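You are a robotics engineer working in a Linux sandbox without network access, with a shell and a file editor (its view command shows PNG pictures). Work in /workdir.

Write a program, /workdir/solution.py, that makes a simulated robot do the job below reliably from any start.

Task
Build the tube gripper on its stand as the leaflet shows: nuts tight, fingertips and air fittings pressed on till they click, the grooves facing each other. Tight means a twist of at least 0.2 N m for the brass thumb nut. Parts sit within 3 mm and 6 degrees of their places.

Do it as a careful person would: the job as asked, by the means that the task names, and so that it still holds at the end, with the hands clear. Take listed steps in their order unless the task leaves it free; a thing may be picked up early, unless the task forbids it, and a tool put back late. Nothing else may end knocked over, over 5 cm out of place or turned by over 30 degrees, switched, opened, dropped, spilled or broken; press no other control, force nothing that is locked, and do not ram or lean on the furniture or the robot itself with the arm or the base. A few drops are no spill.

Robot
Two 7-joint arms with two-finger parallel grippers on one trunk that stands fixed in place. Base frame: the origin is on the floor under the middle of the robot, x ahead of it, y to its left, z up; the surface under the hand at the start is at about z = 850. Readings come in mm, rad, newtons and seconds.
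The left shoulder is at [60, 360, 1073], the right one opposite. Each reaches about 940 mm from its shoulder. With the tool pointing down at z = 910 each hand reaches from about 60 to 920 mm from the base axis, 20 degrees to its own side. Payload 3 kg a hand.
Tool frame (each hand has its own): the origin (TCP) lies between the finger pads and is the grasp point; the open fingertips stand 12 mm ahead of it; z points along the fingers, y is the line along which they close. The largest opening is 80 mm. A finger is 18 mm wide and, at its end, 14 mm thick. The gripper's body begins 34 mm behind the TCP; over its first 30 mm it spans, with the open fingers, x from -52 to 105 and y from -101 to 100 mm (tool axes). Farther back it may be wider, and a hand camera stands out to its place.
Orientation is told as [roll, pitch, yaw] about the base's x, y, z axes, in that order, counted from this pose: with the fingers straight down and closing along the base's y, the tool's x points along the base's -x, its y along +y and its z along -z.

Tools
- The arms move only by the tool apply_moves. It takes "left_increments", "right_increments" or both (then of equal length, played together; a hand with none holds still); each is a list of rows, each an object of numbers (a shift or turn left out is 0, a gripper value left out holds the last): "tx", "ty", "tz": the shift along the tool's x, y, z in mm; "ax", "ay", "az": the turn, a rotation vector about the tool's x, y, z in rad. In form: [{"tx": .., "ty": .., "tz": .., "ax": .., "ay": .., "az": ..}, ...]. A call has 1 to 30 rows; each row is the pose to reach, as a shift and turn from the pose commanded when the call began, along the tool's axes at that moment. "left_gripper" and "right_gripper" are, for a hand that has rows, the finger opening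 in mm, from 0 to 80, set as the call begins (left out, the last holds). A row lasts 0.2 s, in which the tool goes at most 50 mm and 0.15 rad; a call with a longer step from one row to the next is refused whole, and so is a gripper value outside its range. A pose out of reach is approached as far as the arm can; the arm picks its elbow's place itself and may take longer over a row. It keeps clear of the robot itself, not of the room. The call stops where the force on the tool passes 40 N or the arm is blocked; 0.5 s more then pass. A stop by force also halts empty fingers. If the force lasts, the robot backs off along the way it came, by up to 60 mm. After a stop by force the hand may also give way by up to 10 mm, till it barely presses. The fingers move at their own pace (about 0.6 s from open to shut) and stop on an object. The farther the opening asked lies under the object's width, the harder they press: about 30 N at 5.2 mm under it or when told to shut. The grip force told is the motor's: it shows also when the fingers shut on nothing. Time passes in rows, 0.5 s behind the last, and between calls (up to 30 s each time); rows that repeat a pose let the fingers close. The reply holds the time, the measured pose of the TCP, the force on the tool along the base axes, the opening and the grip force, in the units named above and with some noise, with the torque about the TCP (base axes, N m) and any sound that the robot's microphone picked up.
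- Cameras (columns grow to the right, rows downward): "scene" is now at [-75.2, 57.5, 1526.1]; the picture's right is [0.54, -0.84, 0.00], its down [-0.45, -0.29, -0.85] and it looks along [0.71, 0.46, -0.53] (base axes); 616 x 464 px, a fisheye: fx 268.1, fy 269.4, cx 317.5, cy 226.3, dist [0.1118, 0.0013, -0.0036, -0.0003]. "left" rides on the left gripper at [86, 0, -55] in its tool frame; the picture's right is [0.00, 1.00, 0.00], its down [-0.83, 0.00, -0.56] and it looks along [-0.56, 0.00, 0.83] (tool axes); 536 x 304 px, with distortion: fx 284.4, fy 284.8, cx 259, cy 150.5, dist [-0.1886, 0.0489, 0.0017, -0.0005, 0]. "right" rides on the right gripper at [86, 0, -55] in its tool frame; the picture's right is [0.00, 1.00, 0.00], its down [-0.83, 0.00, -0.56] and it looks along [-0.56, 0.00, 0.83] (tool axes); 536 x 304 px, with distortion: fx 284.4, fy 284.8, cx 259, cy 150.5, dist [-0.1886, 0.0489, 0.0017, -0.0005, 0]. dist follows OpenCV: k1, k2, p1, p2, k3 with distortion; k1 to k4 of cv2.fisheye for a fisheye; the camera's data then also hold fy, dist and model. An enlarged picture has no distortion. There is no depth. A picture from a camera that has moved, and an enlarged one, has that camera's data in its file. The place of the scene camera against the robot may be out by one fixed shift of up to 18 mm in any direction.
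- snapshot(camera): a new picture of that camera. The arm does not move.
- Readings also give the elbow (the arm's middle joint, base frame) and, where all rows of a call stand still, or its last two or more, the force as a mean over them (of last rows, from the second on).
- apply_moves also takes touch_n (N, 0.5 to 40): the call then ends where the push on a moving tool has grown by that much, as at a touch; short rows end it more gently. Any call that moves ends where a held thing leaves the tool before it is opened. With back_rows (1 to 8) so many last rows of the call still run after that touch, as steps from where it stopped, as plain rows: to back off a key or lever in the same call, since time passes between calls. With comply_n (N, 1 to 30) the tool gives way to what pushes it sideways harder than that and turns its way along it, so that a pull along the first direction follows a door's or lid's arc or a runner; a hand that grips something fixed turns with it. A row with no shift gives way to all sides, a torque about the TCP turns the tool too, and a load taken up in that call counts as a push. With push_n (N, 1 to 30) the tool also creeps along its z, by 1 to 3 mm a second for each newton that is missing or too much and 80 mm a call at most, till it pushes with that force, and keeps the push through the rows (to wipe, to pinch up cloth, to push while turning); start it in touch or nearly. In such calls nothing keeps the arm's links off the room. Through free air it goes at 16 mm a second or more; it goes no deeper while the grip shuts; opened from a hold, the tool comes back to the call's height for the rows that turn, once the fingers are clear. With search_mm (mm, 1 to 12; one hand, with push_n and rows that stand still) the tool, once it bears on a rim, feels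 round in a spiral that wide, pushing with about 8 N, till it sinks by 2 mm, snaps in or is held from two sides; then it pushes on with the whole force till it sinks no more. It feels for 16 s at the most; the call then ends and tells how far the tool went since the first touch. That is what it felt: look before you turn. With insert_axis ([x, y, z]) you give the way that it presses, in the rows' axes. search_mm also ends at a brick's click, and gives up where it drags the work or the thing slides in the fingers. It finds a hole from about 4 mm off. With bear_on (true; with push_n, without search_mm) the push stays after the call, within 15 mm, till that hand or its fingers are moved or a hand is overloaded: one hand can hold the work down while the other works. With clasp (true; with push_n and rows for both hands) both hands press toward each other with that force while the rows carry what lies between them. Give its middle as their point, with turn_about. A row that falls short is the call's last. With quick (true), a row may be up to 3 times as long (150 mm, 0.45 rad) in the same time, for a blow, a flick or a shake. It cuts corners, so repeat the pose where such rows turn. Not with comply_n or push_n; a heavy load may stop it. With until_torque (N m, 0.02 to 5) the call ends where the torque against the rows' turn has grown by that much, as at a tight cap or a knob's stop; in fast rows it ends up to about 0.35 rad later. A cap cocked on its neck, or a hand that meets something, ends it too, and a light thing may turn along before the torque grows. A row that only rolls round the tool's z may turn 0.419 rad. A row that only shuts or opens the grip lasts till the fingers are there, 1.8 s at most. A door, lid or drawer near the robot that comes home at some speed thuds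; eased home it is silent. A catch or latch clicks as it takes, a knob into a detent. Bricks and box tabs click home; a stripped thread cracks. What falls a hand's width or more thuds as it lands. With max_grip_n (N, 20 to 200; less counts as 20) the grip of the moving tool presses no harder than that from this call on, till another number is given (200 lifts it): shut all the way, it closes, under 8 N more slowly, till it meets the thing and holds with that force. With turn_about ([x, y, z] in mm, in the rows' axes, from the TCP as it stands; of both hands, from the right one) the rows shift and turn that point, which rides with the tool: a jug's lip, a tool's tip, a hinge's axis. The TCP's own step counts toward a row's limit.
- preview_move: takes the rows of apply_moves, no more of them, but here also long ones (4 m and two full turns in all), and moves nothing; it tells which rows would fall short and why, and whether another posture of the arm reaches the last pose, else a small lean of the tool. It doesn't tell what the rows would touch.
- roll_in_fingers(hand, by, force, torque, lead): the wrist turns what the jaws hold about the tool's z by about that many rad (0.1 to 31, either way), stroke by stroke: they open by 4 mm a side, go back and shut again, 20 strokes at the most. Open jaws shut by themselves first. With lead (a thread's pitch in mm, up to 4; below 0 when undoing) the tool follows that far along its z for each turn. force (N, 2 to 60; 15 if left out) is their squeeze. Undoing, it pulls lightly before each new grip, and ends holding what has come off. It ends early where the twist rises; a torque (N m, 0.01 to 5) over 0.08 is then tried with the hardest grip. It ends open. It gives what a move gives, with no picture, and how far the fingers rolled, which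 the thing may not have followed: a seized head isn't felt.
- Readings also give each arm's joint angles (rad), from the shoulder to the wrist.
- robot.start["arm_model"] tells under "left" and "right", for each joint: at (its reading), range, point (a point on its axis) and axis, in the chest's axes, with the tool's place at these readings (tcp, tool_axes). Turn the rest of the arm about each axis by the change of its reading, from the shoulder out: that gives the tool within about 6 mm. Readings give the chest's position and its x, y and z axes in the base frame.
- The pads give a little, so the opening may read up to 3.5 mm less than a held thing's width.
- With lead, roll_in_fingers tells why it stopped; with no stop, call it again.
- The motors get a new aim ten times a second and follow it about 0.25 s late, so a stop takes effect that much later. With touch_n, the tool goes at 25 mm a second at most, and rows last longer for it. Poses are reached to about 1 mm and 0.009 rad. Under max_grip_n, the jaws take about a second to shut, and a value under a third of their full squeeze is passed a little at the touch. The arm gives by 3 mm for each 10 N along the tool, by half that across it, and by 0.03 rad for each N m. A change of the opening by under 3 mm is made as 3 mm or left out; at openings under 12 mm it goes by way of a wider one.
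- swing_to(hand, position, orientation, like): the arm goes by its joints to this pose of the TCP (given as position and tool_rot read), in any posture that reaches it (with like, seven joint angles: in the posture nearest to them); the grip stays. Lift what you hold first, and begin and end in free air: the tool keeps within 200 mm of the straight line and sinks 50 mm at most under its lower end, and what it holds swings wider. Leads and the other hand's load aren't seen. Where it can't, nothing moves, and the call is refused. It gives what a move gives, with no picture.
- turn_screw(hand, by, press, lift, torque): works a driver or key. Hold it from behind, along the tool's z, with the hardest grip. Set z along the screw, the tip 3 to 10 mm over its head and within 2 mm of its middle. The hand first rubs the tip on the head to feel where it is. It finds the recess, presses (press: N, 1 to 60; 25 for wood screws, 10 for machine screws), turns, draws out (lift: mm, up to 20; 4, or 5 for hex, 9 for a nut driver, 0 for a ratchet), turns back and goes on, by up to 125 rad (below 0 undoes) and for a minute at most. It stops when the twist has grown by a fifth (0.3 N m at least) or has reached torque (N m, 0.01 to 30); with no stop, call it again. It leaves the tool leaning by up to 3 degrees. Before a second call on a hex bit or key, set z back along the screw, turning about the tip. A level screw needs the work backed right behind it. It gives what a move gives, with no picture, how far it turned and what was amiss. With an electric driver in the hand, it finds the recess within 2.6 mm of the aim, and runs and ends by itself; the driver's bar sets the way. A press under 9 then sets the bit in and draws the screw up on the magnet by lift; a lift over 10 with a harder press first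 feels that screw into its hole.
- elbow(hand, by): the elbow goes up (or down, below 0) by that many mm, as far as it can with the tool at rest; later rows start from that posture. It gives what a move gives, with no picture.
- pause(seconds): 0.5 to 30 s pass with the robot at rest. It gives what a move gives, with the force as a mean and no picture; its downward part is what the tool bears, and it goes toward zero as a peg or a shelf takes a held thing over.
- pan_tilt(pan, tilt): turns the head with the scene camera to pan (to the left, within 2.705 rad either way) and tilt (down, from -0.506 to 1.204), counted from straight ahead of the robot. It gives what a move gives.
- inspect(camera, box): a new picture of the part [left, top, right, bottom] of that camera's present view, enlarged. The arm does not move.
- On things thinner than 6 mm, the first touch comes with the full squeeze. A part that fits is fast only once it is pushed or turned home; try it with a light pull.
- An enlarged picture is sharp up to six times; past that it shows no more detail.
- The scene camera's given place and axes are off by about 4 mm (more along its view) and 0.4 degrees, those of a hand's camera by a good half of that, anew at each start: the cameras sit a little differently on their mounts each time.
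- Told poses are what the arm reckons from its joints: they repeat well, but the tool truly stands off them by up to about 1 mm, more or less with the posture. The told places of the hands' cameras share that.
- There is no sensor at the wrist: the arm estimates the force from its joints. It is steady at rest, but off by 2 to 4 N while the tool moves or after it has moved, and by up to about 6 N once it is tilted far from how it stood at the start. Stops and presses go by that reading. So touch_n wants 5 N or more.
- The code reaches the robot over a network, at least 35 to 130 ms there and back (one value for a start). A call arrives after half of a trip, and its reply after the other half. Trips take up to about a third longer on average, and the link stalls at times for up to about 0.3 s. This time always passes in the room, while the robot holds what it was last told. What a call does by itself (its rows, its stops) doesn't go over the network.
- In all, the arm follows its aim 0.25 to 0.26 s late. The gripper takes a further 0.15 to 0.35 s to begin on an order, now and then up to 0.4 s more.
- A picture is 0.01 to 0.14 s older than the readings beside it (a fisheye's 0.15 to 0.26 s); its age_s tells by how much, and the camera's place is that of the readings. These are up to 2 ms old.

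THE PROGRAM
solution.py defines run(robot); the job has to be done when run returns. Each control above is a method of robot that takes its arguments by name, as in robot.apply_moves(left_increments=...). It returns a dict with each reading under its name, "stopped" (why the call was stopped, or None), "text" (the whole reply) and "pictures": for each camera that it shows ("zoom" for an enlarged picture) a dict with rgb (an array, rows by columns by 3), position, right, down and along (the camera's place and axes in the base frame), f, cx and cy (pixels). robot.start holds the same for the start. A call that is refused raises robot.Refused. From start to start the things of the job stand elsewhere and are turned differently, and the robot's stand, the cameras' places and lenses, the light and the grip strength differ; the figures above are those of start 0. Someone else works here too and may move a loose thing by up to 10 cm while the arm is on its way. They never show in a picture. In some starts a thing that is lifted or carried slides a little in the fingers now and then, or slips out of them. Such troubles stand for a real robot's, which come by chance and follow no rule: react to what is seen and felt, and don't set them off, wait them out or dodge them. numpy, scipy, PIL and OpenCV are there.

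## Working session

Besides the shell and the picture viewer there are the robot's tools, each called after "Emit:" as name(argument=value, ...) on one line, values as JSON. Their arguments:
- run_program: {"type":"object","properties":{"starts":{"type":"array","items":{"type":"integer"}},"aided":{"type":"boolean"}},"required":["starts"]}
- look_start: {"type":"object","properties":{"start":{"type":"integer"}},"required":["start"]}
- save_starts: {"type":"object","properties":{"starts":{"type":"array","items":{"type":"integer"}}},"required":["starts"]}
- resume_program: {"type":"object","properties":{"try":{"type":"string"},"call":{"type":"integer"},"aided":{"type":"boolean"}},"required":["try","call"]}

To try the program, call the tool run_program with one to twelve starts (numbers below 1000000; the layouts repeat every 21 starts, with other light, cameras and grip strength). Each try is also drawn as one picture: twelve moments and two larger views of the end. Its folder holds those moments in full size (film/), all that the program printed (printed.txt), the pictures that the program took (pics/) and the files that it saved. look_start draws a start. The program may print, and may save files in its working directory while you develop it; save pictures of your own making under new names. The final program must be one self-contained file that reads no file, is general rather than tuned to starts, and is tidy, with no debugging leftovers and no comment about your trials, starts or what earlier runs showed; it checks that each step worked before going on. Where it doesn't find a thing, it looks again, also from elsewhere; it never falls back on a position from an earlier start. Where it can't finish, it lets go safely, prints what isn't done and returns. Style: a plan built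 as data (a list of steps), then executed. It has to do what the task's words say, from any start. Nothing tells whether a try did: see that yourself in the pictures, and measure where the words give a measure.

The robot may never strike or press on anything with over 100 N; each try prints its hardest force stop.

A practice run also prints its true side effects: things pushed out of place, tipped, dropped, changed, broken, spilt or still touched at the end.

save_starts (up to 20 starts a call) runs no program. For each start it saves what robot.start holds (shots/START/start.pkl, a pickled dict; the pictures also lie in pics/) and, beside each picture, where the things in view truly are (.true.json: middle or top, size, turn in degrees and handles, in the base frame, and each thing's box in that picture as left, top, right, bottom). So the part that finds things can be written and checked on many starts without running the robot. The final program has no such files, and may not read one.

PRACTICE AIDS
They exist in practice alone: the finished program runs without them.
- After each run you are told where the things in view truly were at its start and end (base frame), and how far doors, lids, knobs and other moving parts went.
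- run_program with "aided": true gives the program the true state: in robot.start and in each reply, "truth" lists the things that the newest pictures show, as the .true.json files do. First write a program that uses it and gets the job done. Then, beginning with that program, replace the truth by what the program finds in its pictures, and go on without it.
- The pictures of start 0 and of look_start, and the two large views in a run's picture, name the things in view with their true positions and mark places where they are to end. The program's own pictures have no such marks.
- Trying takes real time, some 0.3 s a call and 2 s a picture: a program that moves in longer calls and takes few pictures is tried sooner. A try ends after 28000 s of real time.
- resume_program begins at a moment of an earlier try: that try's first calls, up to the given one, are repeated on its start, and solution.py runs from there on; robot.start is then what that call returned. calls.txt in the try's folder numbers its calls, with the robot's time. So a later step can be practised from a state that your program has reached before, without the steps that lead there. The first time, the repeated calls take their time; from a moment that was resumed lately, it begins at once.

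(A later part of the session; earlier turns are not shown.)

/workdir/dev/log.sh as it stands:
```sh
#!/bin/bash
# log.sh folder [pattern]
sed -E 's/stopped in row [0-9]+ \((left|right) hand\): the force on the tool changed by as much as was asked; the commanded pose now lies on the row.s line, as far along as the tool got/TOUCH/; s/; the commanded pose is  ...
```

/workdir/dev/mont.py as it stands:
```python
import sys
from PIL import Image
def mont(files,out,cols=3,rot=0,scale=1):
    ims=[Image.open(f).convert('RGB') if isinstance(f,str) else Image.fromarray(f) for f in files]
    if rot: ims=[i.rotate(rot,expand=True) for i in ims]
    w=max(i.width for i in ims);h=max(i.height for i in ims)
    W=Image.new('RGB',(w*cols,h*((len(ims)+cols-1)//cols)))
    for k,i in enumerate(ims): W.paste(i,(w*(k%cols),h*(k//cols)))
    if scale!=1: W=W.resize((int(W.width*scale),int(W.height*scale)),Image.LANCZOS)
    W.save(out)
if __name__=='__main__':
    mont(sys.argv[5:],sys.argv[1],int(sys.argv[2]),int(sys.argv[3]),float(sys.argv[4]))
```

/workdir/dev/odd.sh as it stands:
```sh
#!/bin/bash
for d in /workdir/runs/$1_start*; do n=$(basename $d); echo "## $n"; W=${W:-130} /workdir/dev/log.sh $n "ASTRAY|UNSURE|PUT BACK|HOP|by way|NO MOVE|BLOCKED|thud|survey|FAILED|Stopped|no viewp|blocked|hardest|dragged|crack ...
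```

Emit:
run_program(starts=[23,39,27,35,31,25,22,28])

```text
start 23: the program ran to its end; ended at 1550 s after 1021 calls; force stops 0; side effects: none; picture: runs/027_start23/film.png
truly, at the start (base frame, mm): service stand middle [676.0, 143.0, 873.0], turned -93.0 degrees; gripper body middle [747.0, 385.0, 891.0], turned 73.0 degrees; gripper finger middle [607.0, 344.0, 885.0], turned 59.0 degrees; jaw sensor middle [547.0, 27.0, 879.0], turned -43.0 degrees; gripper finger middle [593.0, 281.0, 885.0], turned -31.0 degrees; jaw sensor middle [621.0, -252.0, 871.0], turned 56.0 degrees; grooved fingertip middle [684.0, -13.0, 869.0], turned 35.0 degrees; brass thumb nut middle [769.0, -47.0, 866.0], turned 77.0 degrees; air fitting middle [558.0, 109.0, 865.0], turned 161.0 degrees; grooved fingertip middle [641.0, -105.0, 869.0], turned 54.0 degrees; brass thumb nut middle [787.0, 146.0, 866.0], turned 4.0 degrees; air fitting middle [577.0, -174.0, 857.0], turned -107.0 degrees; gripper kit board middle [668.0, 143.0, 860.0], turned -93.0 degrees; blank tube middle [571.0, 576.0, 905.0], turned -90.0 degrees; sample tube middle [571.0, 628.0, 905.0], turned -90.0 degrees; glass test tube middle [597.0, 627.0, 905.0], turned -90.0 degrees
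truly, at the end (base frame, mm): service stand middle [677.0, 143.0, 873.0], turned -93.0 degrees; gripper body middle [673.0, 143.0, 908.0], turned -93.0 degrees; gripper finger middle [687.0, 103.0, 949.0], turned -93.0 degrees; jaw sensor middle [644.0, 90.0, 900.0], turned -80.0 degrees; gripper finger middle [691.0, 181.0, 949.0], turned 88.0 degrees; jaw sensor middle [649.0, 198.0, 900.0], turned 104.0 degrees; grooved fingertip middle [689.0, 129.0, 975.0], turned -93.0 degrees; brass thumb nut middle [692.0, 200.0, 939.0], turned 71.0 degrees; air fitting middle [648.0, 162.0, 898.0], turned 167.0 degrees; grooved fingertip middle [689.0, 155.0, 975.0], turned 87.0 degrees; brass thumb nut middle [686.0, 84.0, 939.0], turned 97.0 degrees; air fitting middle [646.0, 126.0, 898.0], turned -85.0 degrees; blank tube middle [571.0, 576.0, 905.0], turned -90.0 degrees; sample tube middle [571.0, 628.0, 905.0], turned -90.0 degrees; glass test tube middle [597.0, 627.0, 905.0], turned -90.0 degrees; cream tube rack middle [585.0, 640.0, 881.0], turned -90.0 degrees
The gripper is built.

start 39: the program ran to its end; ended at 1902 s after 1287 calls; force stops 0; side effects: none; picture: runs/027_start39/film.png
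truly, at the start (base frame, mm): service stand middle [652.0, 188.0, 873.0], turned -90.0 degrees; gripper body middle [707.0, 436.0, 891.0], turned -123.0 degrees; gripper finger middle [557.0, 463.0, 885.0], turned -5.0 degrees; jaw sensor middle [610.0, -88.0, 879.0], turned -114.0 degrees; gripper finger middle [541.0, 155.0, 885.0], turned 127.0 degrees; jaw sensor middle [565.0, 85.0, 879.0], turned 155.0 degrees; grooved fingertip middle [643.0, -6.0, 869.0], turned -92.0 degrees; brass thumb nut middle [742.0, 177.0, 866.0], turned -174.0 degrees; air fitting middle [508.0, 5.0, 857.0], turned 161.0 degrees; grooved fingertip middle [800.0, 216.0, 861.0], turned 69.0 degrees; brass thumb nut middle [777.0, -2.0, 861.0], turned -53.0 degrees; air fitting middle [553.0, 288.0, 865.0], turned 8.0 degrees; gripper kit board middle [644.0, 188.0, 860.0], turned -90.0 degrees
truly, at the end (base frame, mm): service stand middle [652.0, 187.0, 873.0], turned -90.0 degrees; gripper body middle [648.0, 187.0, 908.0], turned -90.0 degrees; gripper finger middle [664.0, 148.0, 949.0], turned -90.0 degrees; jaw sensor middle [622.0, 241.0, 900.0], turned -68.0 degrees; gripper finger middle [664.0, 226.0, 949.0], turned 90.0 degrees; jaw sensor middle [622.0, 132.0, 900.0], turned -170.0 degrees; grooved fingertip middle [664.0, 173.0, 975.0], turned -88.0 degrees; brass thumb nut middle [664.0, 245.0, 939.0], turned -66.0 degrees; air fitting middle [622.0, 169.0, 898.0], turned -28.0 degrees; grooved fingertip middle [664.0, 200.0, 975.0], turned 91.0 degrees; brass thumb nut middle [664.0, 129.0, 939.0], turned -180.0 degrees; air fitting middle [622.0, 205.0, 898.0], turned 172.0 degrees; blank tube middle [571.0, 626.0, 905.0], turned -90.0 degrees; sample tube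 middle [571.0, 678.0, 905.0], turned -90.0 degrees; glass test tube middle [597.0, 677.0, 905.0], turned -90.0 degrees; cream tube rack middle [585.0, 690.0, 881.0], turned -90.0 degrees
The gripper is built.

start 27: the program ran to its end; ended at 2475 s after 1622 calls; force stops 0; side effects: none; picture: runs/027_start27/film.png
truly, at the start (base frame, mm): service stand middle [668.0, -40.0, 873.0], turned -90.0 degrees; gripper body middle [729.0, 151.0, 891.0], turned -70.0 degrees; gripper finger middle [513.0, 227.0, 877.0], turned 77.0 degrees; jaw sensor middle [553.0, -1.0, 879.0], turned 167.0 degrees; gripper finger middle [600.0, 331.0, 877.0], turned 33.0 degrees; jaw sensor middle [593.0, -348.0, 879.0], turned 40.0 degrees; grooved fingertip middle [816.0, -73.0, 861.0], turned 108.0 degrees; brass thumb nut middle [831.0, -290.0, 858.0], turned 116.0 degrees; air fitting middle [510.0, 139.0, 857.0], turned 6.0 degrees; grooved fingertip middle [771.0, 12.0, 869.0], turned 99.0 degrees; brass thumb nut middle [679.0, -281.0, 866.0], turned 83.0 degrees; air fitting middle [565.0, -154.0, 865.0], turned 92.0 degrees; gripper kit board middle [660.0, -40.0, 860.0], turned -90.0 degrees; blank tube middle [571.0, 426.0, 905.0], turned -90.0 degrees; glass test tube middle [597.0, 477.0, 905.0], turned -90.0 degrees; sample tube middle [571.0, 478.0, 905.0], turned -90.0 degrees
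truly, at the end (base frame, mm): service stand middle [668.0, -40.0, 873.0], turned -90.0 degrees; gripper body middle [664.0, -40.0, 908.0], turned -90.0 degrees; gripper finger middle [680.0, -1.0, 949.0], turned 91.0 degrees; jaw sensor middle [553.0, -1.0, 879.0], turned 167.0 degrees; gripper finger middle [680.0, -78.0, 949.0], turned -89.0 degrees; jaw sensor middle [638.0, -94.0, 900.0], turned 35.0 degrees; grooved fingertip middle [680.0, -53.0, 975.0], turned -90.0 degrees; brass thumb nut middle [680.0, 18.0, 939.0], turned 104.0 degrees; air fitting middle [638.0, -58.0, 898.0], turned -167.0 degrees; grooved fingertip middle [680.0, -26.0, 975.0], turned 90.0 degrees; brass thumb nut middle [680.0, -98.0, 939.0], turned 85.0 degrees; air fitting middle [638.0, -22.0, 898.0], turned 62.0 degrees; sample tube middle [571.0, 478.0, 905.0], turned -90.0 degrees; blank tube middle [571.0, 426.0, 905.0], turned -90.0 degrees; glass test tube middle [597.0, 477.0, 905.0], turned -90.0 degrees; cream tube rack middle [585.0, 490.0, 881.0], turned -90.0 degrees
FAILED left jaw sensor found no jaw sensor that a hand could take
The gripper is built.

start 35: the program ran to its end; ended at 1596 s after 1028 calls; force stops 0; side effects: none; picture: runs/027_start35/film.png
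truly, at the start (base frame, mm): service stand middle [624.0, 158.0, 873.0], turned -89.0 degrees; gripper body middle [731.0, 416.0, 891.0], turned -88.0 degrees; gripper finger middle [472.0, 336.0, 877.0], turned -96.0 degrees; jaw sensor middle [527.0, 175.0, 879.0], turned 156.0 degrees; gripper finger middle [557.0, 409.0, 885.0], turned -55.0 degrees; jaw sensor middle [527.0, -54.0, 879.0], turned -128.0 degrees; grooved fingertip middle [763.0, 2.0, 860.0], turned 62.0 degrees; brass thumb nut middle [710.0, 260.0, 866.0], turned -98.0 degrees; air fitting middle [521.0, 30.0, 865.0], turned 57.0 degrees; grooved fingertip middle [728.0, -52.0, 869.0], turned -176.0 degrees; brass thumb nut middle [696.0, -126.0, 866.0], turned 9.0 degrees; air fitting middle [596.0, -140.0, 865.0], turned 130.0 degrees; gripper kit board middle [616.0, 158.0, 860.0], turned -89.0 degrees; gripper leaflet middle [901.0, 234.0, 983.0], turned -93.0 degrees; blank tube middle [521.0, 626.0, 905.0], turned -90.0 degrees
truly, at the end (base frame, mm): service stand middle [625.0, 158.0, 873.0], turned -89.0 degrees; gripper body middle [620.0, 158.0, 908.0], turned -89.0 degrees; gripper finger middle [636.0, 197.0, 949.0], turned 91.0 degrees; jaw sensor middle [594.0, 212.0, 900.0], turned -101.0 degrees; gripper finger middle [637.0, 119.0, 949.0], turned -90.0 degrees; jaw sensor middle [595.0, 103.0, 900.0], turned -77.0 degrees; grooved fingertip middle [636.0, 171.0, 975.0], turned 91.0 degrees; brass thumb nut middle [636.0, 216.0, 939.0], turned -168.0 degrees; air fitting middle [594.0, 176.0, 898.0], turned 164.0 degrees; grooved fingertip middle [637.0, 144.0, 975.0], turned -90.0 degrees; brass thumb nut middle [637.0, 100.0, 939.0], turned 4.0 degrees; air fitting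 middle [595.0, 140.0, 898.0], turned -99.0 degrees; blank tube middle [521.0, 626.0, 905.0], turned -90.0 degrees; sample tube middle [521.0, 678.0, 905.0], turned -90.0 degrees; glass test tube middle [547.0, 677.0, 905.0], turned -90.0 degrees; cream tube rack middle [535.0, 690.0, 881.0], turned -90.0 degrees
The gripper is built.

start 31: the program ran to its end; ended at 1366 s after 915 calls; force stops 0; side effects: none; picture: runs/027_start31/film.png
truly, at the start (base frame, mm): service stand middle [618.0, 210.0, 873.0], turned -90.0 degrees; gripper body middle [694.0, 405.0, 891.0], turned -170.0 degrees; gripper finger middle [491.0, 511.0, 885.0], turned 120.0 degrees; jaw sensor middle [509.0, 266.0, 879.0], turned -46.0 degrees; gripper finger middle [508.0, 210.0, 885.0], turned -160.0 degrees; jaw sensor middle [470.0, -11.0, 871.0], turned -21.0 degrees; grooved fingertip middle [782.0, -77.0, 861.0], turned -26.0 degrees; brass thumb nut middle [635.0, -14.0, 866.0], turned 47.0 degrees; air fitting middle [549.0, -85.0, 865.0], turned -160.0 degrees; grooved fingertip middle [603.0, 40.0, 869.0], turned -44.0 degrees; brass thumb nut middle [704.0, -43.0, 866.0], turned -19.0 degrees; air fitting middle [605.0, -92.0, 865.0], turned 50.0 degrees; gripper kit board middle [610.0, 210.0, 860.0], turned -90.0 degrees; blank tube middle [521.0, 676.0, 905.0], turned -90.0 degrees; sample tube middle [521.0, 728.0, 905.0], turned -90.0 degrees; glass test tube middle [547.0, 727.0, 905.0], turned -90.0 degrees
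truly, at the end (base frame, mm): service stand middle [619.0, 210.0, 873.0], turned -90.0 degrees; gripper body middle [614.0, 211.0, 908.0], turned -90.0 degrees; gripper finger middle [631.0, 250.0, 949.0], turned 90.0 degrees; jaw sensor middle [588.0, 157.0, 900.0], turned -116.0 degrees; gripper finger middle [631.0, 172.0, 949.0], turned -91.0 degrees; jaw sensor middle [589.0, 265.0, 900.0], turned 20.0 degrees; grooved fingertip middle [631.0, 224.0, 975.0], turned 89.0 degrees; brass thumb nut middle [631.0, 269.0, 939.0], turned 1.0 degrees; air fitting middle [589.0, 229.0, 898.0], turned -174.0 degrees; grooved fingertip middle [631.0, 197.0, 975.0], turned -90.0 degrees; brass thumb nut middle [630.0, 153.0, 939.0], turned -29.0 degrees; air fitting middle [588.0, 193.0, 898.0], turned -140.0 degrees; blank tube middle [521.0, 676.0, 905.0], turned -90.0 degrees; sample tube middle [521.0, 728.0, 905.0], turned -90.0 degrees; glass test tube middle [547.0, 727.0, 905.0], turned -90.0 degrees; cream tube rack middle [535.0, 740.0, 881.0], turned -90.0 degrees
The gripper is built.

start 25: the program ran to its end; ended at 1401 s after 928 calls; force stops 0; side effects: none; picture: runs/027_start25/film.png
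truly, at the start (base frame, mm): service stand middle [604.0, 52.0, 873.0], turned -91.0 degrees; gripper body middle [648.0, 242.0, 891.0], turned 69.0 degrees; gripper finger middle [528.0, 440.0, 877.0], turned 4.0 degrees; jaw sensor middle [517.0, 87.0, 879.0], turned -5.0 degrees; gripper finger middle [476.0, -67.0, 885.0], turned -78.0 degrees; jaw sensor middle [488.0, -163.0, 879.0], turned -118.0 degrees; grooved fingertip middle [638.0, -227.0, 869.0], turned 60.0 degrees; brass thumb nut middle [686.0, -215.0, 866.0], turned 178.0 degrees; air fitting middle [499.0, 43.0, 865.0], turned 73.0 degrees; grooved fingertip middle [642.0, -109.0, 869.0], turned 82.0 degrees; brass thumb nut middle [770.0, -215.0, 858.0], turned -44.0 degrees; air fitting middle [523.0, -329.0, 857.0], turned 92.0 degrees; gripper kit board middle [596.0, 52.0, 860.0], turned -91.0 degrees; blank tube middle [521.0, 526.0, 905.0], turned -90.0 degrees; gripper leaflet middle [887.0, 111.0, 983.0], turned -87.0 degrees; lab beaker middle [680.0, 540.0, 897.0], turned -70.0 degrees
truly, at the end (base frame, mm): service stand middle [604.0, 52.0, 873.0], turned -91.0 degrees; gripper body middle [600.0, 53.0, 908.0], turned -91.0 degrees; gripper finger middle [616.0, 14.0, 949.0], turned -90.0 degrees; jaw sensor middle [573.0, -1.0, 900.0], turned 54.0 degrees; gripper finger middle [616.0, 92.0, 949.0], turned 91.0 degrees; jaw sensor middle [575.0, 107.0, 900.0], turned -58.0 degrees; grooved fingertip middle [616.0, 40.0, 975.0], turned -89.0 degrees; brass thumb nut middle [616.0, -5.0, 939.0], turned 180.0 degrees; air fitting middle [574.0, 35.0, 898.0], turned 159.0 degrees; grooved fingertip middle [617.0, 67.0, 975.0], turned 91.0 degrees; brass thumb nut middle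 [617.0, 111.0, 939.0], turned -52.0 degrees; air fitting middle [574.0, 71.0, 898.0], turned 48.0 degrees; blank tube middle [521.0, 526.0, 905.0], turned -90.0 degrees; cream tube rack middle [535.0, 590.0, 881.0], turned -90.0 degrees; lab beaker middle [680.0, 540.0, 897.0], turned -70.0 degrees
The gripper is built.

start 22: the program ran to its end; ended at 2178 s after 1443 calls; force stops 0; side effects: none; picture: runs/027_start22/film.png
truly, at the start (base frame, mm): service stand middle [664.0, 109.0, 873.0], turned -91.0 degrees; gripper body middle [738.0, 354.0, 891.0], turned -148.0 degrees; gripper finger middle [588.0, 243.0, 885.0], turned 40.0 degrees; jaw sensor middle [551.0, -133.0, 879.0], turned -109.0 degrees; gripper finger middle [493.0, 350.0, 859.0], turned 111.0 degrees; jaw sensor middle [538.0, 69.0, 879.0], turned -136.0 degrees; grooved fingertip middle [757.0, 89.0, 869.0], turned 102.0 degrees; brass thumb nut middle [640.0, -73.0, 866.0], turned -81.0 degrees; air fitting middle [596.0, -250.0, 857.0], turned 160.0 degrees; grooved fingertip middle [774.0, -1.0, 869.0], turned 106.0 degrees; brass thumb nut middle [836.0, -67.0, 858.0], turned 110.0 degrees; air fitting middle [566.0, -186.0, 865.0], turned 48.0 degrees; gripper kit board middle [656.0, 109.0, 860.0], turned -91.0 degrees; blank tube middle [571.0, 576.0, 905.0], turned -90.0 degrees; gripper leaflet middle [936.0, 204.0, 983.0], turned -91.0 degrees; lab beaker middle [730.0, 590.0, 897.0], turned -70.0 degrees
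truly, at the end (base frame, mm): service stand middle [664.0, 109.0, 873.0], turned -91.0 degrees; gripper body middle [660.0, 109.0, 908.0], turned -90.0 degrees; gripper finger middle [676.0, 148.0, 949.0], turned 90.0 degrees; jaw sensor middle [634.0, 55.0, 900.0], turned -155.0 degrees; gripper finger middle [676.0, 70.0, 949.0], turned -91.0 degrees; jaw sensor middle [634.0, 163.0, 900.0], turned -97.0 degrees; grooved fingertip middle [677.0, 122.0, 975.0], turned 89.0 degrees; brass thumb nut middle [676.0, 51.0, 939.0], turned -87.0 degrees; air fitting middle [634.0, 91.0, 898.0], turned 170.0 degrees; grooved fingertip middle [676.0, 95.0, 975.0], turned -91.0 degrees; brass thumb nut middle [677.0, 167.0, 939.0], turned -89.0 degrees; air fitting middle [634.0, 127.0, 898.0], turned -163.0 degrees; blank tube middle [571.0, 576.0, 905.0], turned -90.0 degrees; sample tube middle [571.0, 628.0, 905.0], turned -90.0 degrees; glass test tube middle [597.0, 627.0, 905.0], turned -90.0 degrees; cream tube rack middle [585.0, 640.0, 881.0], turned -90.0 degrees
The gripper is built.

start 28: the program ran to its end; ended at 1845 s after 1180 calls; force stops 0; side effects: none; picture: runs/027_start28/film.png
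truly, at the start (base frame, mm): service stand middle [718.0, 60.0, 873.0], turned -90.0 degrees; gripper body middle [793.0, 365.0, 891.0], turned -79.0 degrees; gripper finger middle [552.0, 174.0, 859.0], turned 86.0 degrees; jaw sensor middle [689.0, -184.0, 879.0], turned -14.0 degrees; gripper finger middle [582.0, 334.0, 886.0], turned 29.0 degrees; jaw sensor middle [643.0, -313.0, 871.0], turned -155.0 degrees; grooved fingertip middle [823.0, -177.0, 869.0], turned 25.0 degrees; brass thumb nut middle [817.0, 90.0, 866.0], turned 1.0 degrees; air fitting middle [632.0, 147.0, 865.0], turned -20.0 degrees; grooved fingertip middle [799.0, -94.0, 869.0], turned 85.0 degrees; brass thumb nut middle [832.0, -25.0, 866.0], turned -50.0 degrees; air fitting middle [705.0, -236.0, 865.0], turned 45.0 degrees; gripper kit board middle [710.0, 60.0, 860.0], turned -90.0 degrees; blank tube middle [621.0, 526.0, 905.0], turned -90.0 degrees; gripper leaflet middle [975.0, 108.0, 983.0], turned -93.0 degrees
truly, at the end (base frame, mm): service stand middle [719.0, 60.0, 873.0], turned -90.0 degrees; gripper body middle [715.0, 61.0, 908.0], turned -90.0 degrees; gripper finger middle [731.0, 22.0, 949.0], turned -90.0 degrees; jaw sensor middle [689.0, 115.0, 900.0], turned -53.0 degrees; gripper finger middle [731.0, 100.0, 949.0], turned 91.0 degrees; jaw sensor middle [689.0, 7.0, 900.0], turned -86.0 degrees; grooved fingertip middle [731.0, 74.0, 975.0], turned 89.0 degrees; brass thumb nut middle [731.0, 119.0, 939.0], turned -161.0 degrees; air fitting middle [689.0, 79.0, 898.0], turned 141.0 degrees; grooved fingertip middle [731.0, 47.0, 975.0], turned -91.0 degrees; brass thumb nut middle [731.0, 3.0, 939.0], turned 22.0 degrees; air fitting middle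 [689.0, 43.0, 898.0], turned -171.0 degrees; blank tube middle [621.0, 526.0, 905.0], turned -90.0 degrees; sample tube middle [621.0, 578.0, 905.0], turned -90.0 degrees; glass test tube middle [647.0, 577.0, 905.0], turned -90.0 degrees; cream tube rack middle [635.0, 590.0, 881.0], turned -90.0 degrees
The gripper is built.
```

```bash
cd /workdir; N=22 W=150 dev/odd.sh 027
```

```text
## 027_start22
 174 230s examine left jaw sensor 0.44 score 5 col 0.43 at [545.6 75.5 881.8] up [0.36 -0.04 -0.93] low 860.3 UNSURE
 333 494s seat finger 0.53 score 46 at [677.4 146.9 949.7] up [-0.01 0. 1. ] low 922.5 d [-0.11 -0.04 1.41] [-0.5 0.1 -0.2] deg UNSURE
 333 494s ASTRAY (array([676.29, 148.33, 949.62]),)
 519 766s pregrasp thumb nut 0.17 score -31 col 0.33 at [832.3 -66.7 859.1] up [-0. -0.01 1. ] low 851.0 d [-3.81 -0.33 -0. ] [-0.1 0.1 -0.1] deg UNSU
 519 766s ASTRAY (array([836.1 , -66.37, 859.06]),)
 531 784s examine right thumb nut 0.35 score -6 col 0.02 at [823.1 -53.8 864.3] up [1. 0. -0.02] low 851.6 UNSURE
 802 1204s SOUND heard: thud 'thud'
 802 1204s ASTRAY (array([450.05, -2.16, 1051.05]),)
 818 1232s examine right fingertip 0.38 score -3 col 0.08 at [460.8 6.4 864.7] up [0.2 -0.89 0.41] low 849.4 UNSURE
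1013 1571s SOUND heard: thud 'thud'
1013 1571s ASTRAY (array([459.2 , 10.91, 1018.63]),)
1114 1744s examine left jaw sensor 0.43 score 4 col 0.33 at [542.3 61.4 882.1] up [0.4 -0.01 -0.92] low 860.8 UNSURE
1131 1768s examine left jaw sensor 0.25 score -14 col 0.02 at [669.7 419.5 877.8] up [0.59 0.08 -0.8 ] low 858.1 UNSURE
1142 1788s examine left jaw sensor 0.32 score -10 col 0.02 at [833.4 17.1 862.1] up [1. -0.05 -0. ] low 855.2 UNSURE
1153 1804s examine left jaw sensor 0.45 score 6 col 0.04 at [546.4 63.7 881.3] up [0.51 0.02 -0.86] low 860.7 UNSURE
1227 1882s survey [654.44 108.44 858.99] -0.76 111049
1240 1905s examine left jaw sensor 0.25 score -20 col 0.75 at [631.4 423.3 863.4] up [1. 0. 0.04] low 856.6 UNSURE
1253 1928s examine right jaw sensor 0.25 score -19 col 0.02 at [840.2 20.7 863. ] up [0.94 0. 0.33] low 850.7 UNSURE
1269 1956s examine left jaw sensor 0.37 score -4 col 0.03 at [859.8 61.6 870.8] up [0.81 -0.03 -0.59] low 854.8 UNSURE
1278 1967s examine left jaw sensor 0.35 score -5 col 0.03 at [873.5 283.6 870.9] up [0.6 -0.08 -0.79] low 851.4 UNSURE
1288 1979s examine left jaw sensor 0.32 score -11 col 0.02 at [866.3 150.8 872.2] up [0.54 -0.02 -0.84] low 851.9 UNSURE
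1359 2054s survey [654.82 108.13 858.99] -0.73 110944
## 027_start23
 631 926s seat fingertip 0.23 score -26 at [689. 126.5 982.9] up [0. -0.01 1. ] low 971.8 d [0.09 -0.03 6.68] [-0.2 0.6 -0.2] deg UNSURE
 785 1185s examine left air fitting 0.21 score -21 col 0.14 at [557.1 10.9 872.4] up [0.05 -0.08 1. ] low 858.2 UNSURE
 803 1212s examine left air fitting 0.25 score -17 col 0.02 at [797.1 29.6 864. ] up [0.84 0.02 -0.55] low 851.1 UNSURE
 872 1289s survey [667.67 142.11 858.99] -3.27 112225
## 027_start25
 772 1134s examine right air fitting 0.12 score -31 col 0.01 at [746.5 -59.6 855.3] up [0.94 -0.06 0.34] low 847.1 UNSURE
## 027_start27
 755 1170s NO MOVE
 762 1186s dragged [-19.56 19.56 0. ] None
 773 1200s NO MOVE
 780 1217s dragged [-10.58 25.55 0. ] None
 791 1231s NO MOVE
 798 1247s dragged [0. 27.66 0. ] None
 809 1262s examine right air fitting 0.43 score 3 col 0.01 at [550.1 -149. 864.3] up [-0.47 0.06 0.88] low 850.6 UNSURE
 827 1290s NO MOVE
 835 1310s dragged [0. 27.66 0. ] None
 846 1322s NO MOVE
 854 1342s dragged [0. 27.66 0. ] None
 865 1355s NO MOVE
 872 1374s dragged [0. 27.66 0. ] None
 883 1387s examine right air fitting 0.49 score 10 col 0.59 at [546.7 -147.8 873. ] up [0.68 0.1 -0.73] low 858.6 UNSURE
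 901 1410s NO MOVE
 908 1429s dragged [0. 27.66 0. ] None
 920 1444s NO MOVE
 927 1462s dragged [0. 27.66 0. ] None
 939 1477s examine right air fitting 0.26 score -16 col 0.01 at [534.4 -116.7 861.4] up [0.96 0.01 -0.27] low 851.6 UNSURE
 967 1518s examine right air fitting 0.18 score -24 col 0.01 at [791.8 -169.7 863.8] up [0.63 -0. 0.77] low 851.0 UNSURE
1036 1594s survey [660.09 -39.53 859. ] -0.29 118367
1048 1617s examine left air fitting 0.30 score 3 at [676.4 24.1 906.6] up [0.25 -0.06 -0.97] low 891.5 UNSURE
## 027_start28
 245 349s no viewpoints [1056.85 -223.73 868.75]
 700 1067s pregrasp fingertip 0.23 score -21 col 0.20 at [797.5 -92.6 870.1] up [-0. -0. 1.] low 859.0 d [-2.68 0.09 0. ] [-0.1 0.1 4.1] deg UNSURE
 700 1067s ASTRAY (array([800.14, -92.68, 870.05]),)
 710 1078s examine right fingertip 0.48 score 13 col 0.05 at [803.6 -72.8 878.6] up [-0.6 0.69 0.4 ] low 861.5 UNSURE
 727 1098s NO MOVE
 734 1110s dragged [0. 28.85 0. ] None
 737 1114s HOP None [28.6 22.36 -22.25] [-0.1 -0.2 1.79] [0.36 1.24 0.41 0.45 -0.56 1.38 -2.01] [0.38 0.87 0.06 1.02 -0.01 1.16 -0.36]
 737 1114s by way of home
 751 1140s examine right fingertip 0.37 score -4 col 0.09 at [835.9 -6.6 871.8] up [0.39 0.92 0.01] low 858.8 UNSURE
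 769 1163s NO MOVE
 776 1178s dragged [-26.65 -11.04 0. ] None
## 027_start31
 742 1087s pregrasp air fitting 0.47 score 7 col 0.52 at [549.4 -80.9 866.1] up [-0.97 0.26 -0.02] low 859.2 d [-0.29 1.28 -0. ] [0. -0.1 -1.4] deg UN
 742 1087s ASTRAY (array([549.65, -82.22, 866.15]),)
 847 1263s ASTRAY (array([386.35, -6.63, 934.38]),)
## 027_start35
 174 223s NO MOVE
 178 239s dragged [-58.4 -24.19 0. ] None
## 027_start39
 227 303s examine left thumb nut 0.41 score 1 col 0.63 at [719.2 518.2 864. ] up [0.98 -0.12 0.19] low 851.0 UNSURE
 242 327s examine right thumb nut 0.14 score -35 col 0.14 at [619.6 -87.3 871.7] up [0.98 -0.02 0.2 ] low 858.5 UNSURE
 258 354s examine left thumb nut 0.47 score 9 col 0.18 at [506.4 8.5 869.9] up [0.88 -0. 0.48] low 856.9 UNSURE
 688 973s pregrasp fingertip 0.10 score -36 col 0.20 at [802.4 216. 862. ] up [-0. 0. 1.] low 851.0 d [3.71 0.14 0. ] [-0. 0. 2.] deg UNSURE
 688 973s ASTRAY (array([798.69, 215.88, 862.04]),)
 700 988s examine left fingertip 0.19 score -34 col 0.06 at [816.1 220. 869.4] up [0.6 0.55 -0.58] low 851.7 UNSURE
 721 1019s pregrasp fingertip 0.45 score 6 at [813. 277.3 862. ] up [-0. 0. 1.] low 851.0 d [1.06 -0.1 -0. ] [0.1 0. 0.3] deg UNSURE
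 721 1019s ASTRAY (array([811.95, 277.39, 862.04]),)
 735 1040s pregrasp fingertip 0.49 score 11 at [809. 278.2 862. ] up [-0. -0. 1.] low 851.0 d [-2.97 0.91 -0. ] [0. -0.1 0.4] deg UNSURE
 735 1040s ASTRAY (array([811.97, 277.33, 862.02]),)
 749 1060s pregrasp fingertip 0.50 score 11 at [808.6 277.9 862. ] up [-0. -0. 1.] low 851.0 d [-3.43 0.51 -0. ] [-0. -0.2 0.2] deg UNSURE
 749 1060s ASTRAY (array([812.06, 277.42, 862.03]),)
 763 1080s pregrasp fingertip 0.46 score 7 at [809. 278. 862.] up [-0. -0. 1.] low 851.0 d [-3.02 0.63 0. ] [0.1 -0.1 -0.6] deg UNSURE
 763 1080s ASTRAY (array([812.04, 277.36, 862.03]),)
 785 1114s ASTRAY (array([475.45, 42.55, 918.26]),)
 795 1124s examine left fingertip 0.38 score -4 col 0.07 at [491.6 32.9 864.3] up [0.05 0.66 0.75] low 849.0 UNSURE
 888 1265s NO MOVE
 895 1280s dragged [-27.66 0. 0. ] None
 990 1450s pregrasp air fitting 0.53 score 15 col 0.84 at [550.5 291.4 866. ] up [-1. -0. -0.01] low 859.0 d [-0.42 2.74 -0. ] [0.1 0. 0.1] deg UNSURE
 990 1450s ASTRAY (array([550.91, 288.67, 866.04]),)
1011 1484s ASTRAY (array([526.01, 220.84, 964.56]),)
1020 1495s examine left air fitting 0.45 score 6 col 0.01 at [530.8 225.9 857.2] up [-0.99 -0.02 0.14] low 849.7 UNSURE
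```

```bash
cd /workdir && W=200 dev/log.sh 027_start27 | head -40; W=200 dev/log.sh 027_start27 | grep -A60 "===== left jaw" | head -50
```

```text
 2 3s swung left [-0.2 -0.58 -0.07 2.3 -0.04 1.42 -0.26]
 4 6s swung right [-0.19 -0.58 -0.08 2.3 -0.04 1.42 -0.25]
 7 7s calibrate 0.83
 10 9s calibrate 0.78
 12 12s board [668.81 -31.21] 258.03 622.48
 77 76s survey [660.61 -40.67 859. ] -0.43 118699
 87 90s examine right 0.87 score 295 at [669. -40.5 871.7] up [0. -0.01 1. ] low 856.9
 87 90s likely finger [(0.59, [602.0, 333.0]), (0.5, [507.0, 226.0]), (0.39, [910.0, -133.0]), (0.3, [898.0, -147.0])]
 87 90s likely thumb nut [(0.84, [681.0, -284.0]), (0.44, [837.0, -296.0]), (0.43, [837.0, -296.0]), (0.41, [526.0, 214.0])]
 87 90s likely fingertip [(0.5, [819.0, -75.0]), (0.49, [770.0, 10.0])]
 87 90s likely air fitting [(0.52, [512.0, 132.0]), (0.5, [512.0, 132.0]), (0.3, [744.0, 312.0]), (0.24, [794.0, -142.0])]
 87 90s likely jaw sensor [(0.63, [593.0, -349.0]), (0.26, [621.0, 277.0]), (0.16, [528.0, 219.0]), (0.16, [678.0, -282.0])]
 87 90s ===== fingertip into the open
 98 114s examine right fingertip 0.92 score 66 at [817.2 -74.6 862. ] up [0.01 0. 1. ] low 850.9
 98 114s future cost 1.48
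 98 114s future cost 1.48
 106 125s ===== fingertip into the open
 120 150s examine left fingertip 0.94 score 77 at [773.4 12.3 870.3] up [-0. -0.01 1. ] low 859.2
 120 150s future cost inf
 120 150s move left rest width 20.0 tcp in part [4. 0. 22.] pick [-0. -80.] put [0. -45.] to [456. 0. 851.] up [0. 0. 1.] cpu 28 mem 184
 123 158s pregrasp fingertip 0.94 score 59 at [773. 12.2 870.1] up [-0. -0.01 1. ] low 859.0 d [-0.47 -0.06 -0. ] [-0.1 -0. 0.2] deg
 128 165s descent None [0.55 0.19 -0.11] gap 19.4 20.0
 132 172s in hand fingertip 0.91 score 56 at [456.2 -0.8 876.9] up [0. -0. 1.] low 865.9 d [0.51 -0.77 0.13] [0. 0.2 -0. ] deg
 135 178s future cost 0.01
 146 196s ===== body on the stand
 146 196s likely gripper body [(0.45, [735.0, 154.0]), (0.26, [957.0, -89.0]), (0.24, [555.0, -2.0]), (0.16, [877.0, 381.0])]
 159 219s examine left gripper body 0.68 score 363 at [730.6 151.4 891.5] up [0. 0.01 1. ] low 858.3
 159 219s move left final width 42.5 tcp in part [-0. 16. 34.] pick [-0. -70.] put [0. -90.] to [665. -41. 876.] up [0. 0. 1.] cpu 32 mem 184
 162 226s pregrasp gripper body 0.74 score 348 at [730.8 150.9 892.2] up [-0. 0.01 1. ] low 858.6 d [0.24 -0.46 -0.02] [0.3 -0.1 -0.1] deg
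 167 234s descent None [-0.93 -0.31 -0.97] gap 43.8 42.5
 171 240s work 0.68 score 78 at [669.8 -41.4 873.4] up [0. 0. 1.] low 859.6 d [0.93 -0.86 -0.08] [-0. -0. 0.5] deg
 173 242s in hand gripper body 0.76 score 273 at [666.5 -41.4 936.7] up [0. -0. 1.] low 903.5 d [-0.27 0.34 -0.76] [-0.1 0.2 -0.2] deg
 173 242s room 24.36
 177 247s lower TOUCH [-0.47 0.47 11. ] [-0.8, 1.0, -2.7]
 178 250s search [-1.07 0.47 -0.5 ] | stopped in row 3 (left hand): it sank and bears again, or is held from two sides
 181 254s work 0.72 score 114 at [668.9 -42.7 872.6] up [0. 0. 1.] low 858.9 d [-0.93 -1.32 -0.81] [0. 0. -0.2] deg
 181 254s seat gripper body 0.70 score 315 at [665.8 -41.6 908.3] up [-0. 0.01 1. ] low 874.7 d [0.21 1.12 0.68] [0.2 -0.5 -0.1] deg
 181 254s ===== right finger
 181 254s likely finger [(0.59, [602.0, 333.0]), (0.46, [512.0, 224.0]), (0.41, [514.0, 139.0]), (0.35, [732.0, 2.0])]
 190 270s examine left finger 0.73 score 110 at [601.7 331.3 878.7] up [-0. -0. 1.] low 851.7
1299 2008s ===== left jaw sensor
1299 2008s likely jaw sensor [(0.39, [527.0, -198.0]), (0.33, [556.0, -4.0]), (0.02, [651.0, 276.0]), (0.01, [791.0, -139.0])]
1309 2021s examine right jaw sensor 0.29 score -13 col 0.02 at [531.3 -203.4 863.7] up [0.99 -0.01 -0.13] low 854.9 UNSURE
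1309 2021s likely jaw sensor [(0.29, [556.0, -4.0]), (0.02, [651.0, 276.0]), (0.01, [791.0, -139.0]), (0.01, [886.0, 95.0])]
1318 2036s examine right jaw sensor 0.43 score 3 col 0.39 at [561.3 2.7 881. ] up [0.45 0.01 -0.89] low 860.0 UNSURE
1318 2036s likely jaw sensor [(0.68, [555.0, -2.0]), (0.3, [791.0, -139.0]), (0.07, [512.0, 204.0]), (0.02, [651.0, 276.0])]
1328 2052s examine right jaw sensor 0.28 score -15 col 0.02 at [788.6 -153.6 860.7] up [0.98 0.02 -0.19] low 851.1 UNSURE
1328 2052s likely jaw sensor [(0.68, [555.0, -2.0]), (0.16, [844.0, -166.0]), (0.07, [512.0, 204.0]), (0.02, [651.0, 276.0])]
1337 2067s examine right jaw sensor 0.48 score 9 col 0.72 at [553.9 1.8 873.3] up [-0.01 0.02 1. ] low 851.6 UNSURE
1344 2075s likely jaw sensor [(0.66, [555.0, -2.0]), (0.36, [643.0, 276.0]), (0.2, [844.0, -166.0]), (0.01, [886.0, 95.0])]
1356 2097s examine left jaw sensor 0.27 score -15 col 0.26 at [664.8 272.2 877.2] up [0.72 0. 0.7 ] low 858.7 UNSURE
1391 2141s swung left [-0.21 -0.58 -0.07 2.3 -0.03 1.42 -0.26]
1423 2171s survey [660.02 -40.15 859. ] -0.26 108778
1423 2171s likely jaw sensor [(0.64, [556.0, -1.0]), (0.33, [793.0, -140.0]), (0.26, [632.0, -86.0]), (0.13, [625.0, 276.0])]
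1433 2188s examine right jaw sensor 0.92 score 27 col 0.90 at [638.7 -95. 902. ] up [-0. -0. 1.] low 880.4
1433 2188s likely jaw sensor [(0.64, [556.0, -1.0]), (0.13, [625.0, 276.0]), (0.07, [663.0, 275.0]), (0.05, [793.0, -140.0])]
1446 2212s examine left jaw sensor 0.16 score -31 col 0.16 at [622.2 269.9 860.8] up [0.95 -0.04 -0.32] low 849.4 UNSURE
1446 2212s likely jaw sensor [(0.64, [556.0, -1.0]), (0.05, [793.0, -140.0]), (0.01, [862.0, -132.0]), (0.01, [666.0, -95.0])]
1459 2235s examine right jaw sensor 0.44 score 5 col 0.16 at [870. -120.6 871.5] up [-0.75 -0.04 0.66] low 853.6 UNSURE
1459 2235s likely jaw sensor [(0.64, [556.0, -1.0]), (0.01, [666.0, -95.0]), (0.0, [885.0, 96.0]), (0.0, [872.0, -60.0])]
1469 2250s examine right jaw sensor 0.49 score 8 col 0.04 at [678.2 -106.2 919.8] up [1. 0. 0.07] low 912.3 UNSURE
1469 2250s likely jaw sensor [(0.45, [499.0, -127.0]), (0.43, [552.0, 2.0]), (0.01, [868.0, -127.0]), (0.01, [670.0, 16.0])]
1480 2268s examine right jaw sensor 0.21 score -24 col 0.08 at [505.9 -121.3 867.6] up [0.62 -0.04 -0.78] low 848.4 UNSURE
1549 2344s survey [660.27 -40.27 859. ] -0.29 116994
1549 2344s likely jaw sensor [(0.34, [637.0, 275.0]), (0.18, [555.0, -2.0]), (0.05, [609.0, 275.0]), (0.02, [792.0, -142.0])]
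1552 2354s swung right [-0.2 -0.58 -0.08 2.3 -0.04 1.42 -0.25]
1563 2369s examine left jaw sensor 0.34 score -6 col 0.02 at [589.9 271.9 868.9] up [0.73 0.02 0.68] low 850.6 UNSURE
1563 2369s likely jaw sensor [(0.18, [555.0, -2.0]), (0.02, [792.0, -142.0]), (0.01, [874.0, -61.0]), (0.0, [843.0, -164.0])]
1577 2395s examine right jaw sensor 0.54 score 15 col 0.23 at [880. -66. 866.3] up [0.68 -0.06 0.73] low 847.4 UNSURE
1577 2395s likely jaw sensor [(0.18, [555.0, -2.0]), (0.02, [792.0, -142.0]), (0.01, [867.0, -127.0]), (0.0, [872.0, -61.0])]
1582 2408s swung right [-0.19 -0.58 -0.08 2.3 -0.04 1.42 -0.25]
1593 2424s examine left jaw sensor 0.43 score 3 col 0.23 at [913. 85.5 865.9] up [0.85 0.01 0.53] low 850.1 UNSURE
1593 2424s likely jaw sensor [(0.18, [555.0, -2.0]), (0.01, [883.0, 98.0]), (0.01, [867.0, -126.0]), (0.01, [872.0, -60.0])]
1602 2435s examine left jaw sensor 0.44 score 5 col 0.12 at [902.6 81.7 869.4] up [-0.66 -0.07 0.74] low 850.2 UNSURE
1602 2435s likely jaw sensor [(0.18, [555.0, -2.0]), (0.01, [873.0, -60.0]), (0.01, [792.0, -142.0]), (0.0, [867.0, -126.0])]
1617 2462s examine right jaw sensor 0.57 score 18 col 0.19 at [880.3 -66. 865.9] up [0.69 -0.08 0.72] low 847.2
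1617 2462s FAILED left jaw sensor found no jaw sensor that a hand could take
1622 2475s swung right [-0.19 -0.58 -0.08 2.3 -0.05 1.42 -0.25]
FAILED left jaw sensor found no jaw sensor that a hand could take
The gripper is built.
```

```bash
cd /workdir/dev && python mont.py /tmp/a.png 1 0 1 ../runs/027_start27/fits/1318_examine.jpg ../runs/027_start27/fits/1337_examine.jpg ../runs/027_start22/fits/0174_examine.jpg ../runs/027_start22/fits/1114_examine.jpg
```

```text
(no output)
```

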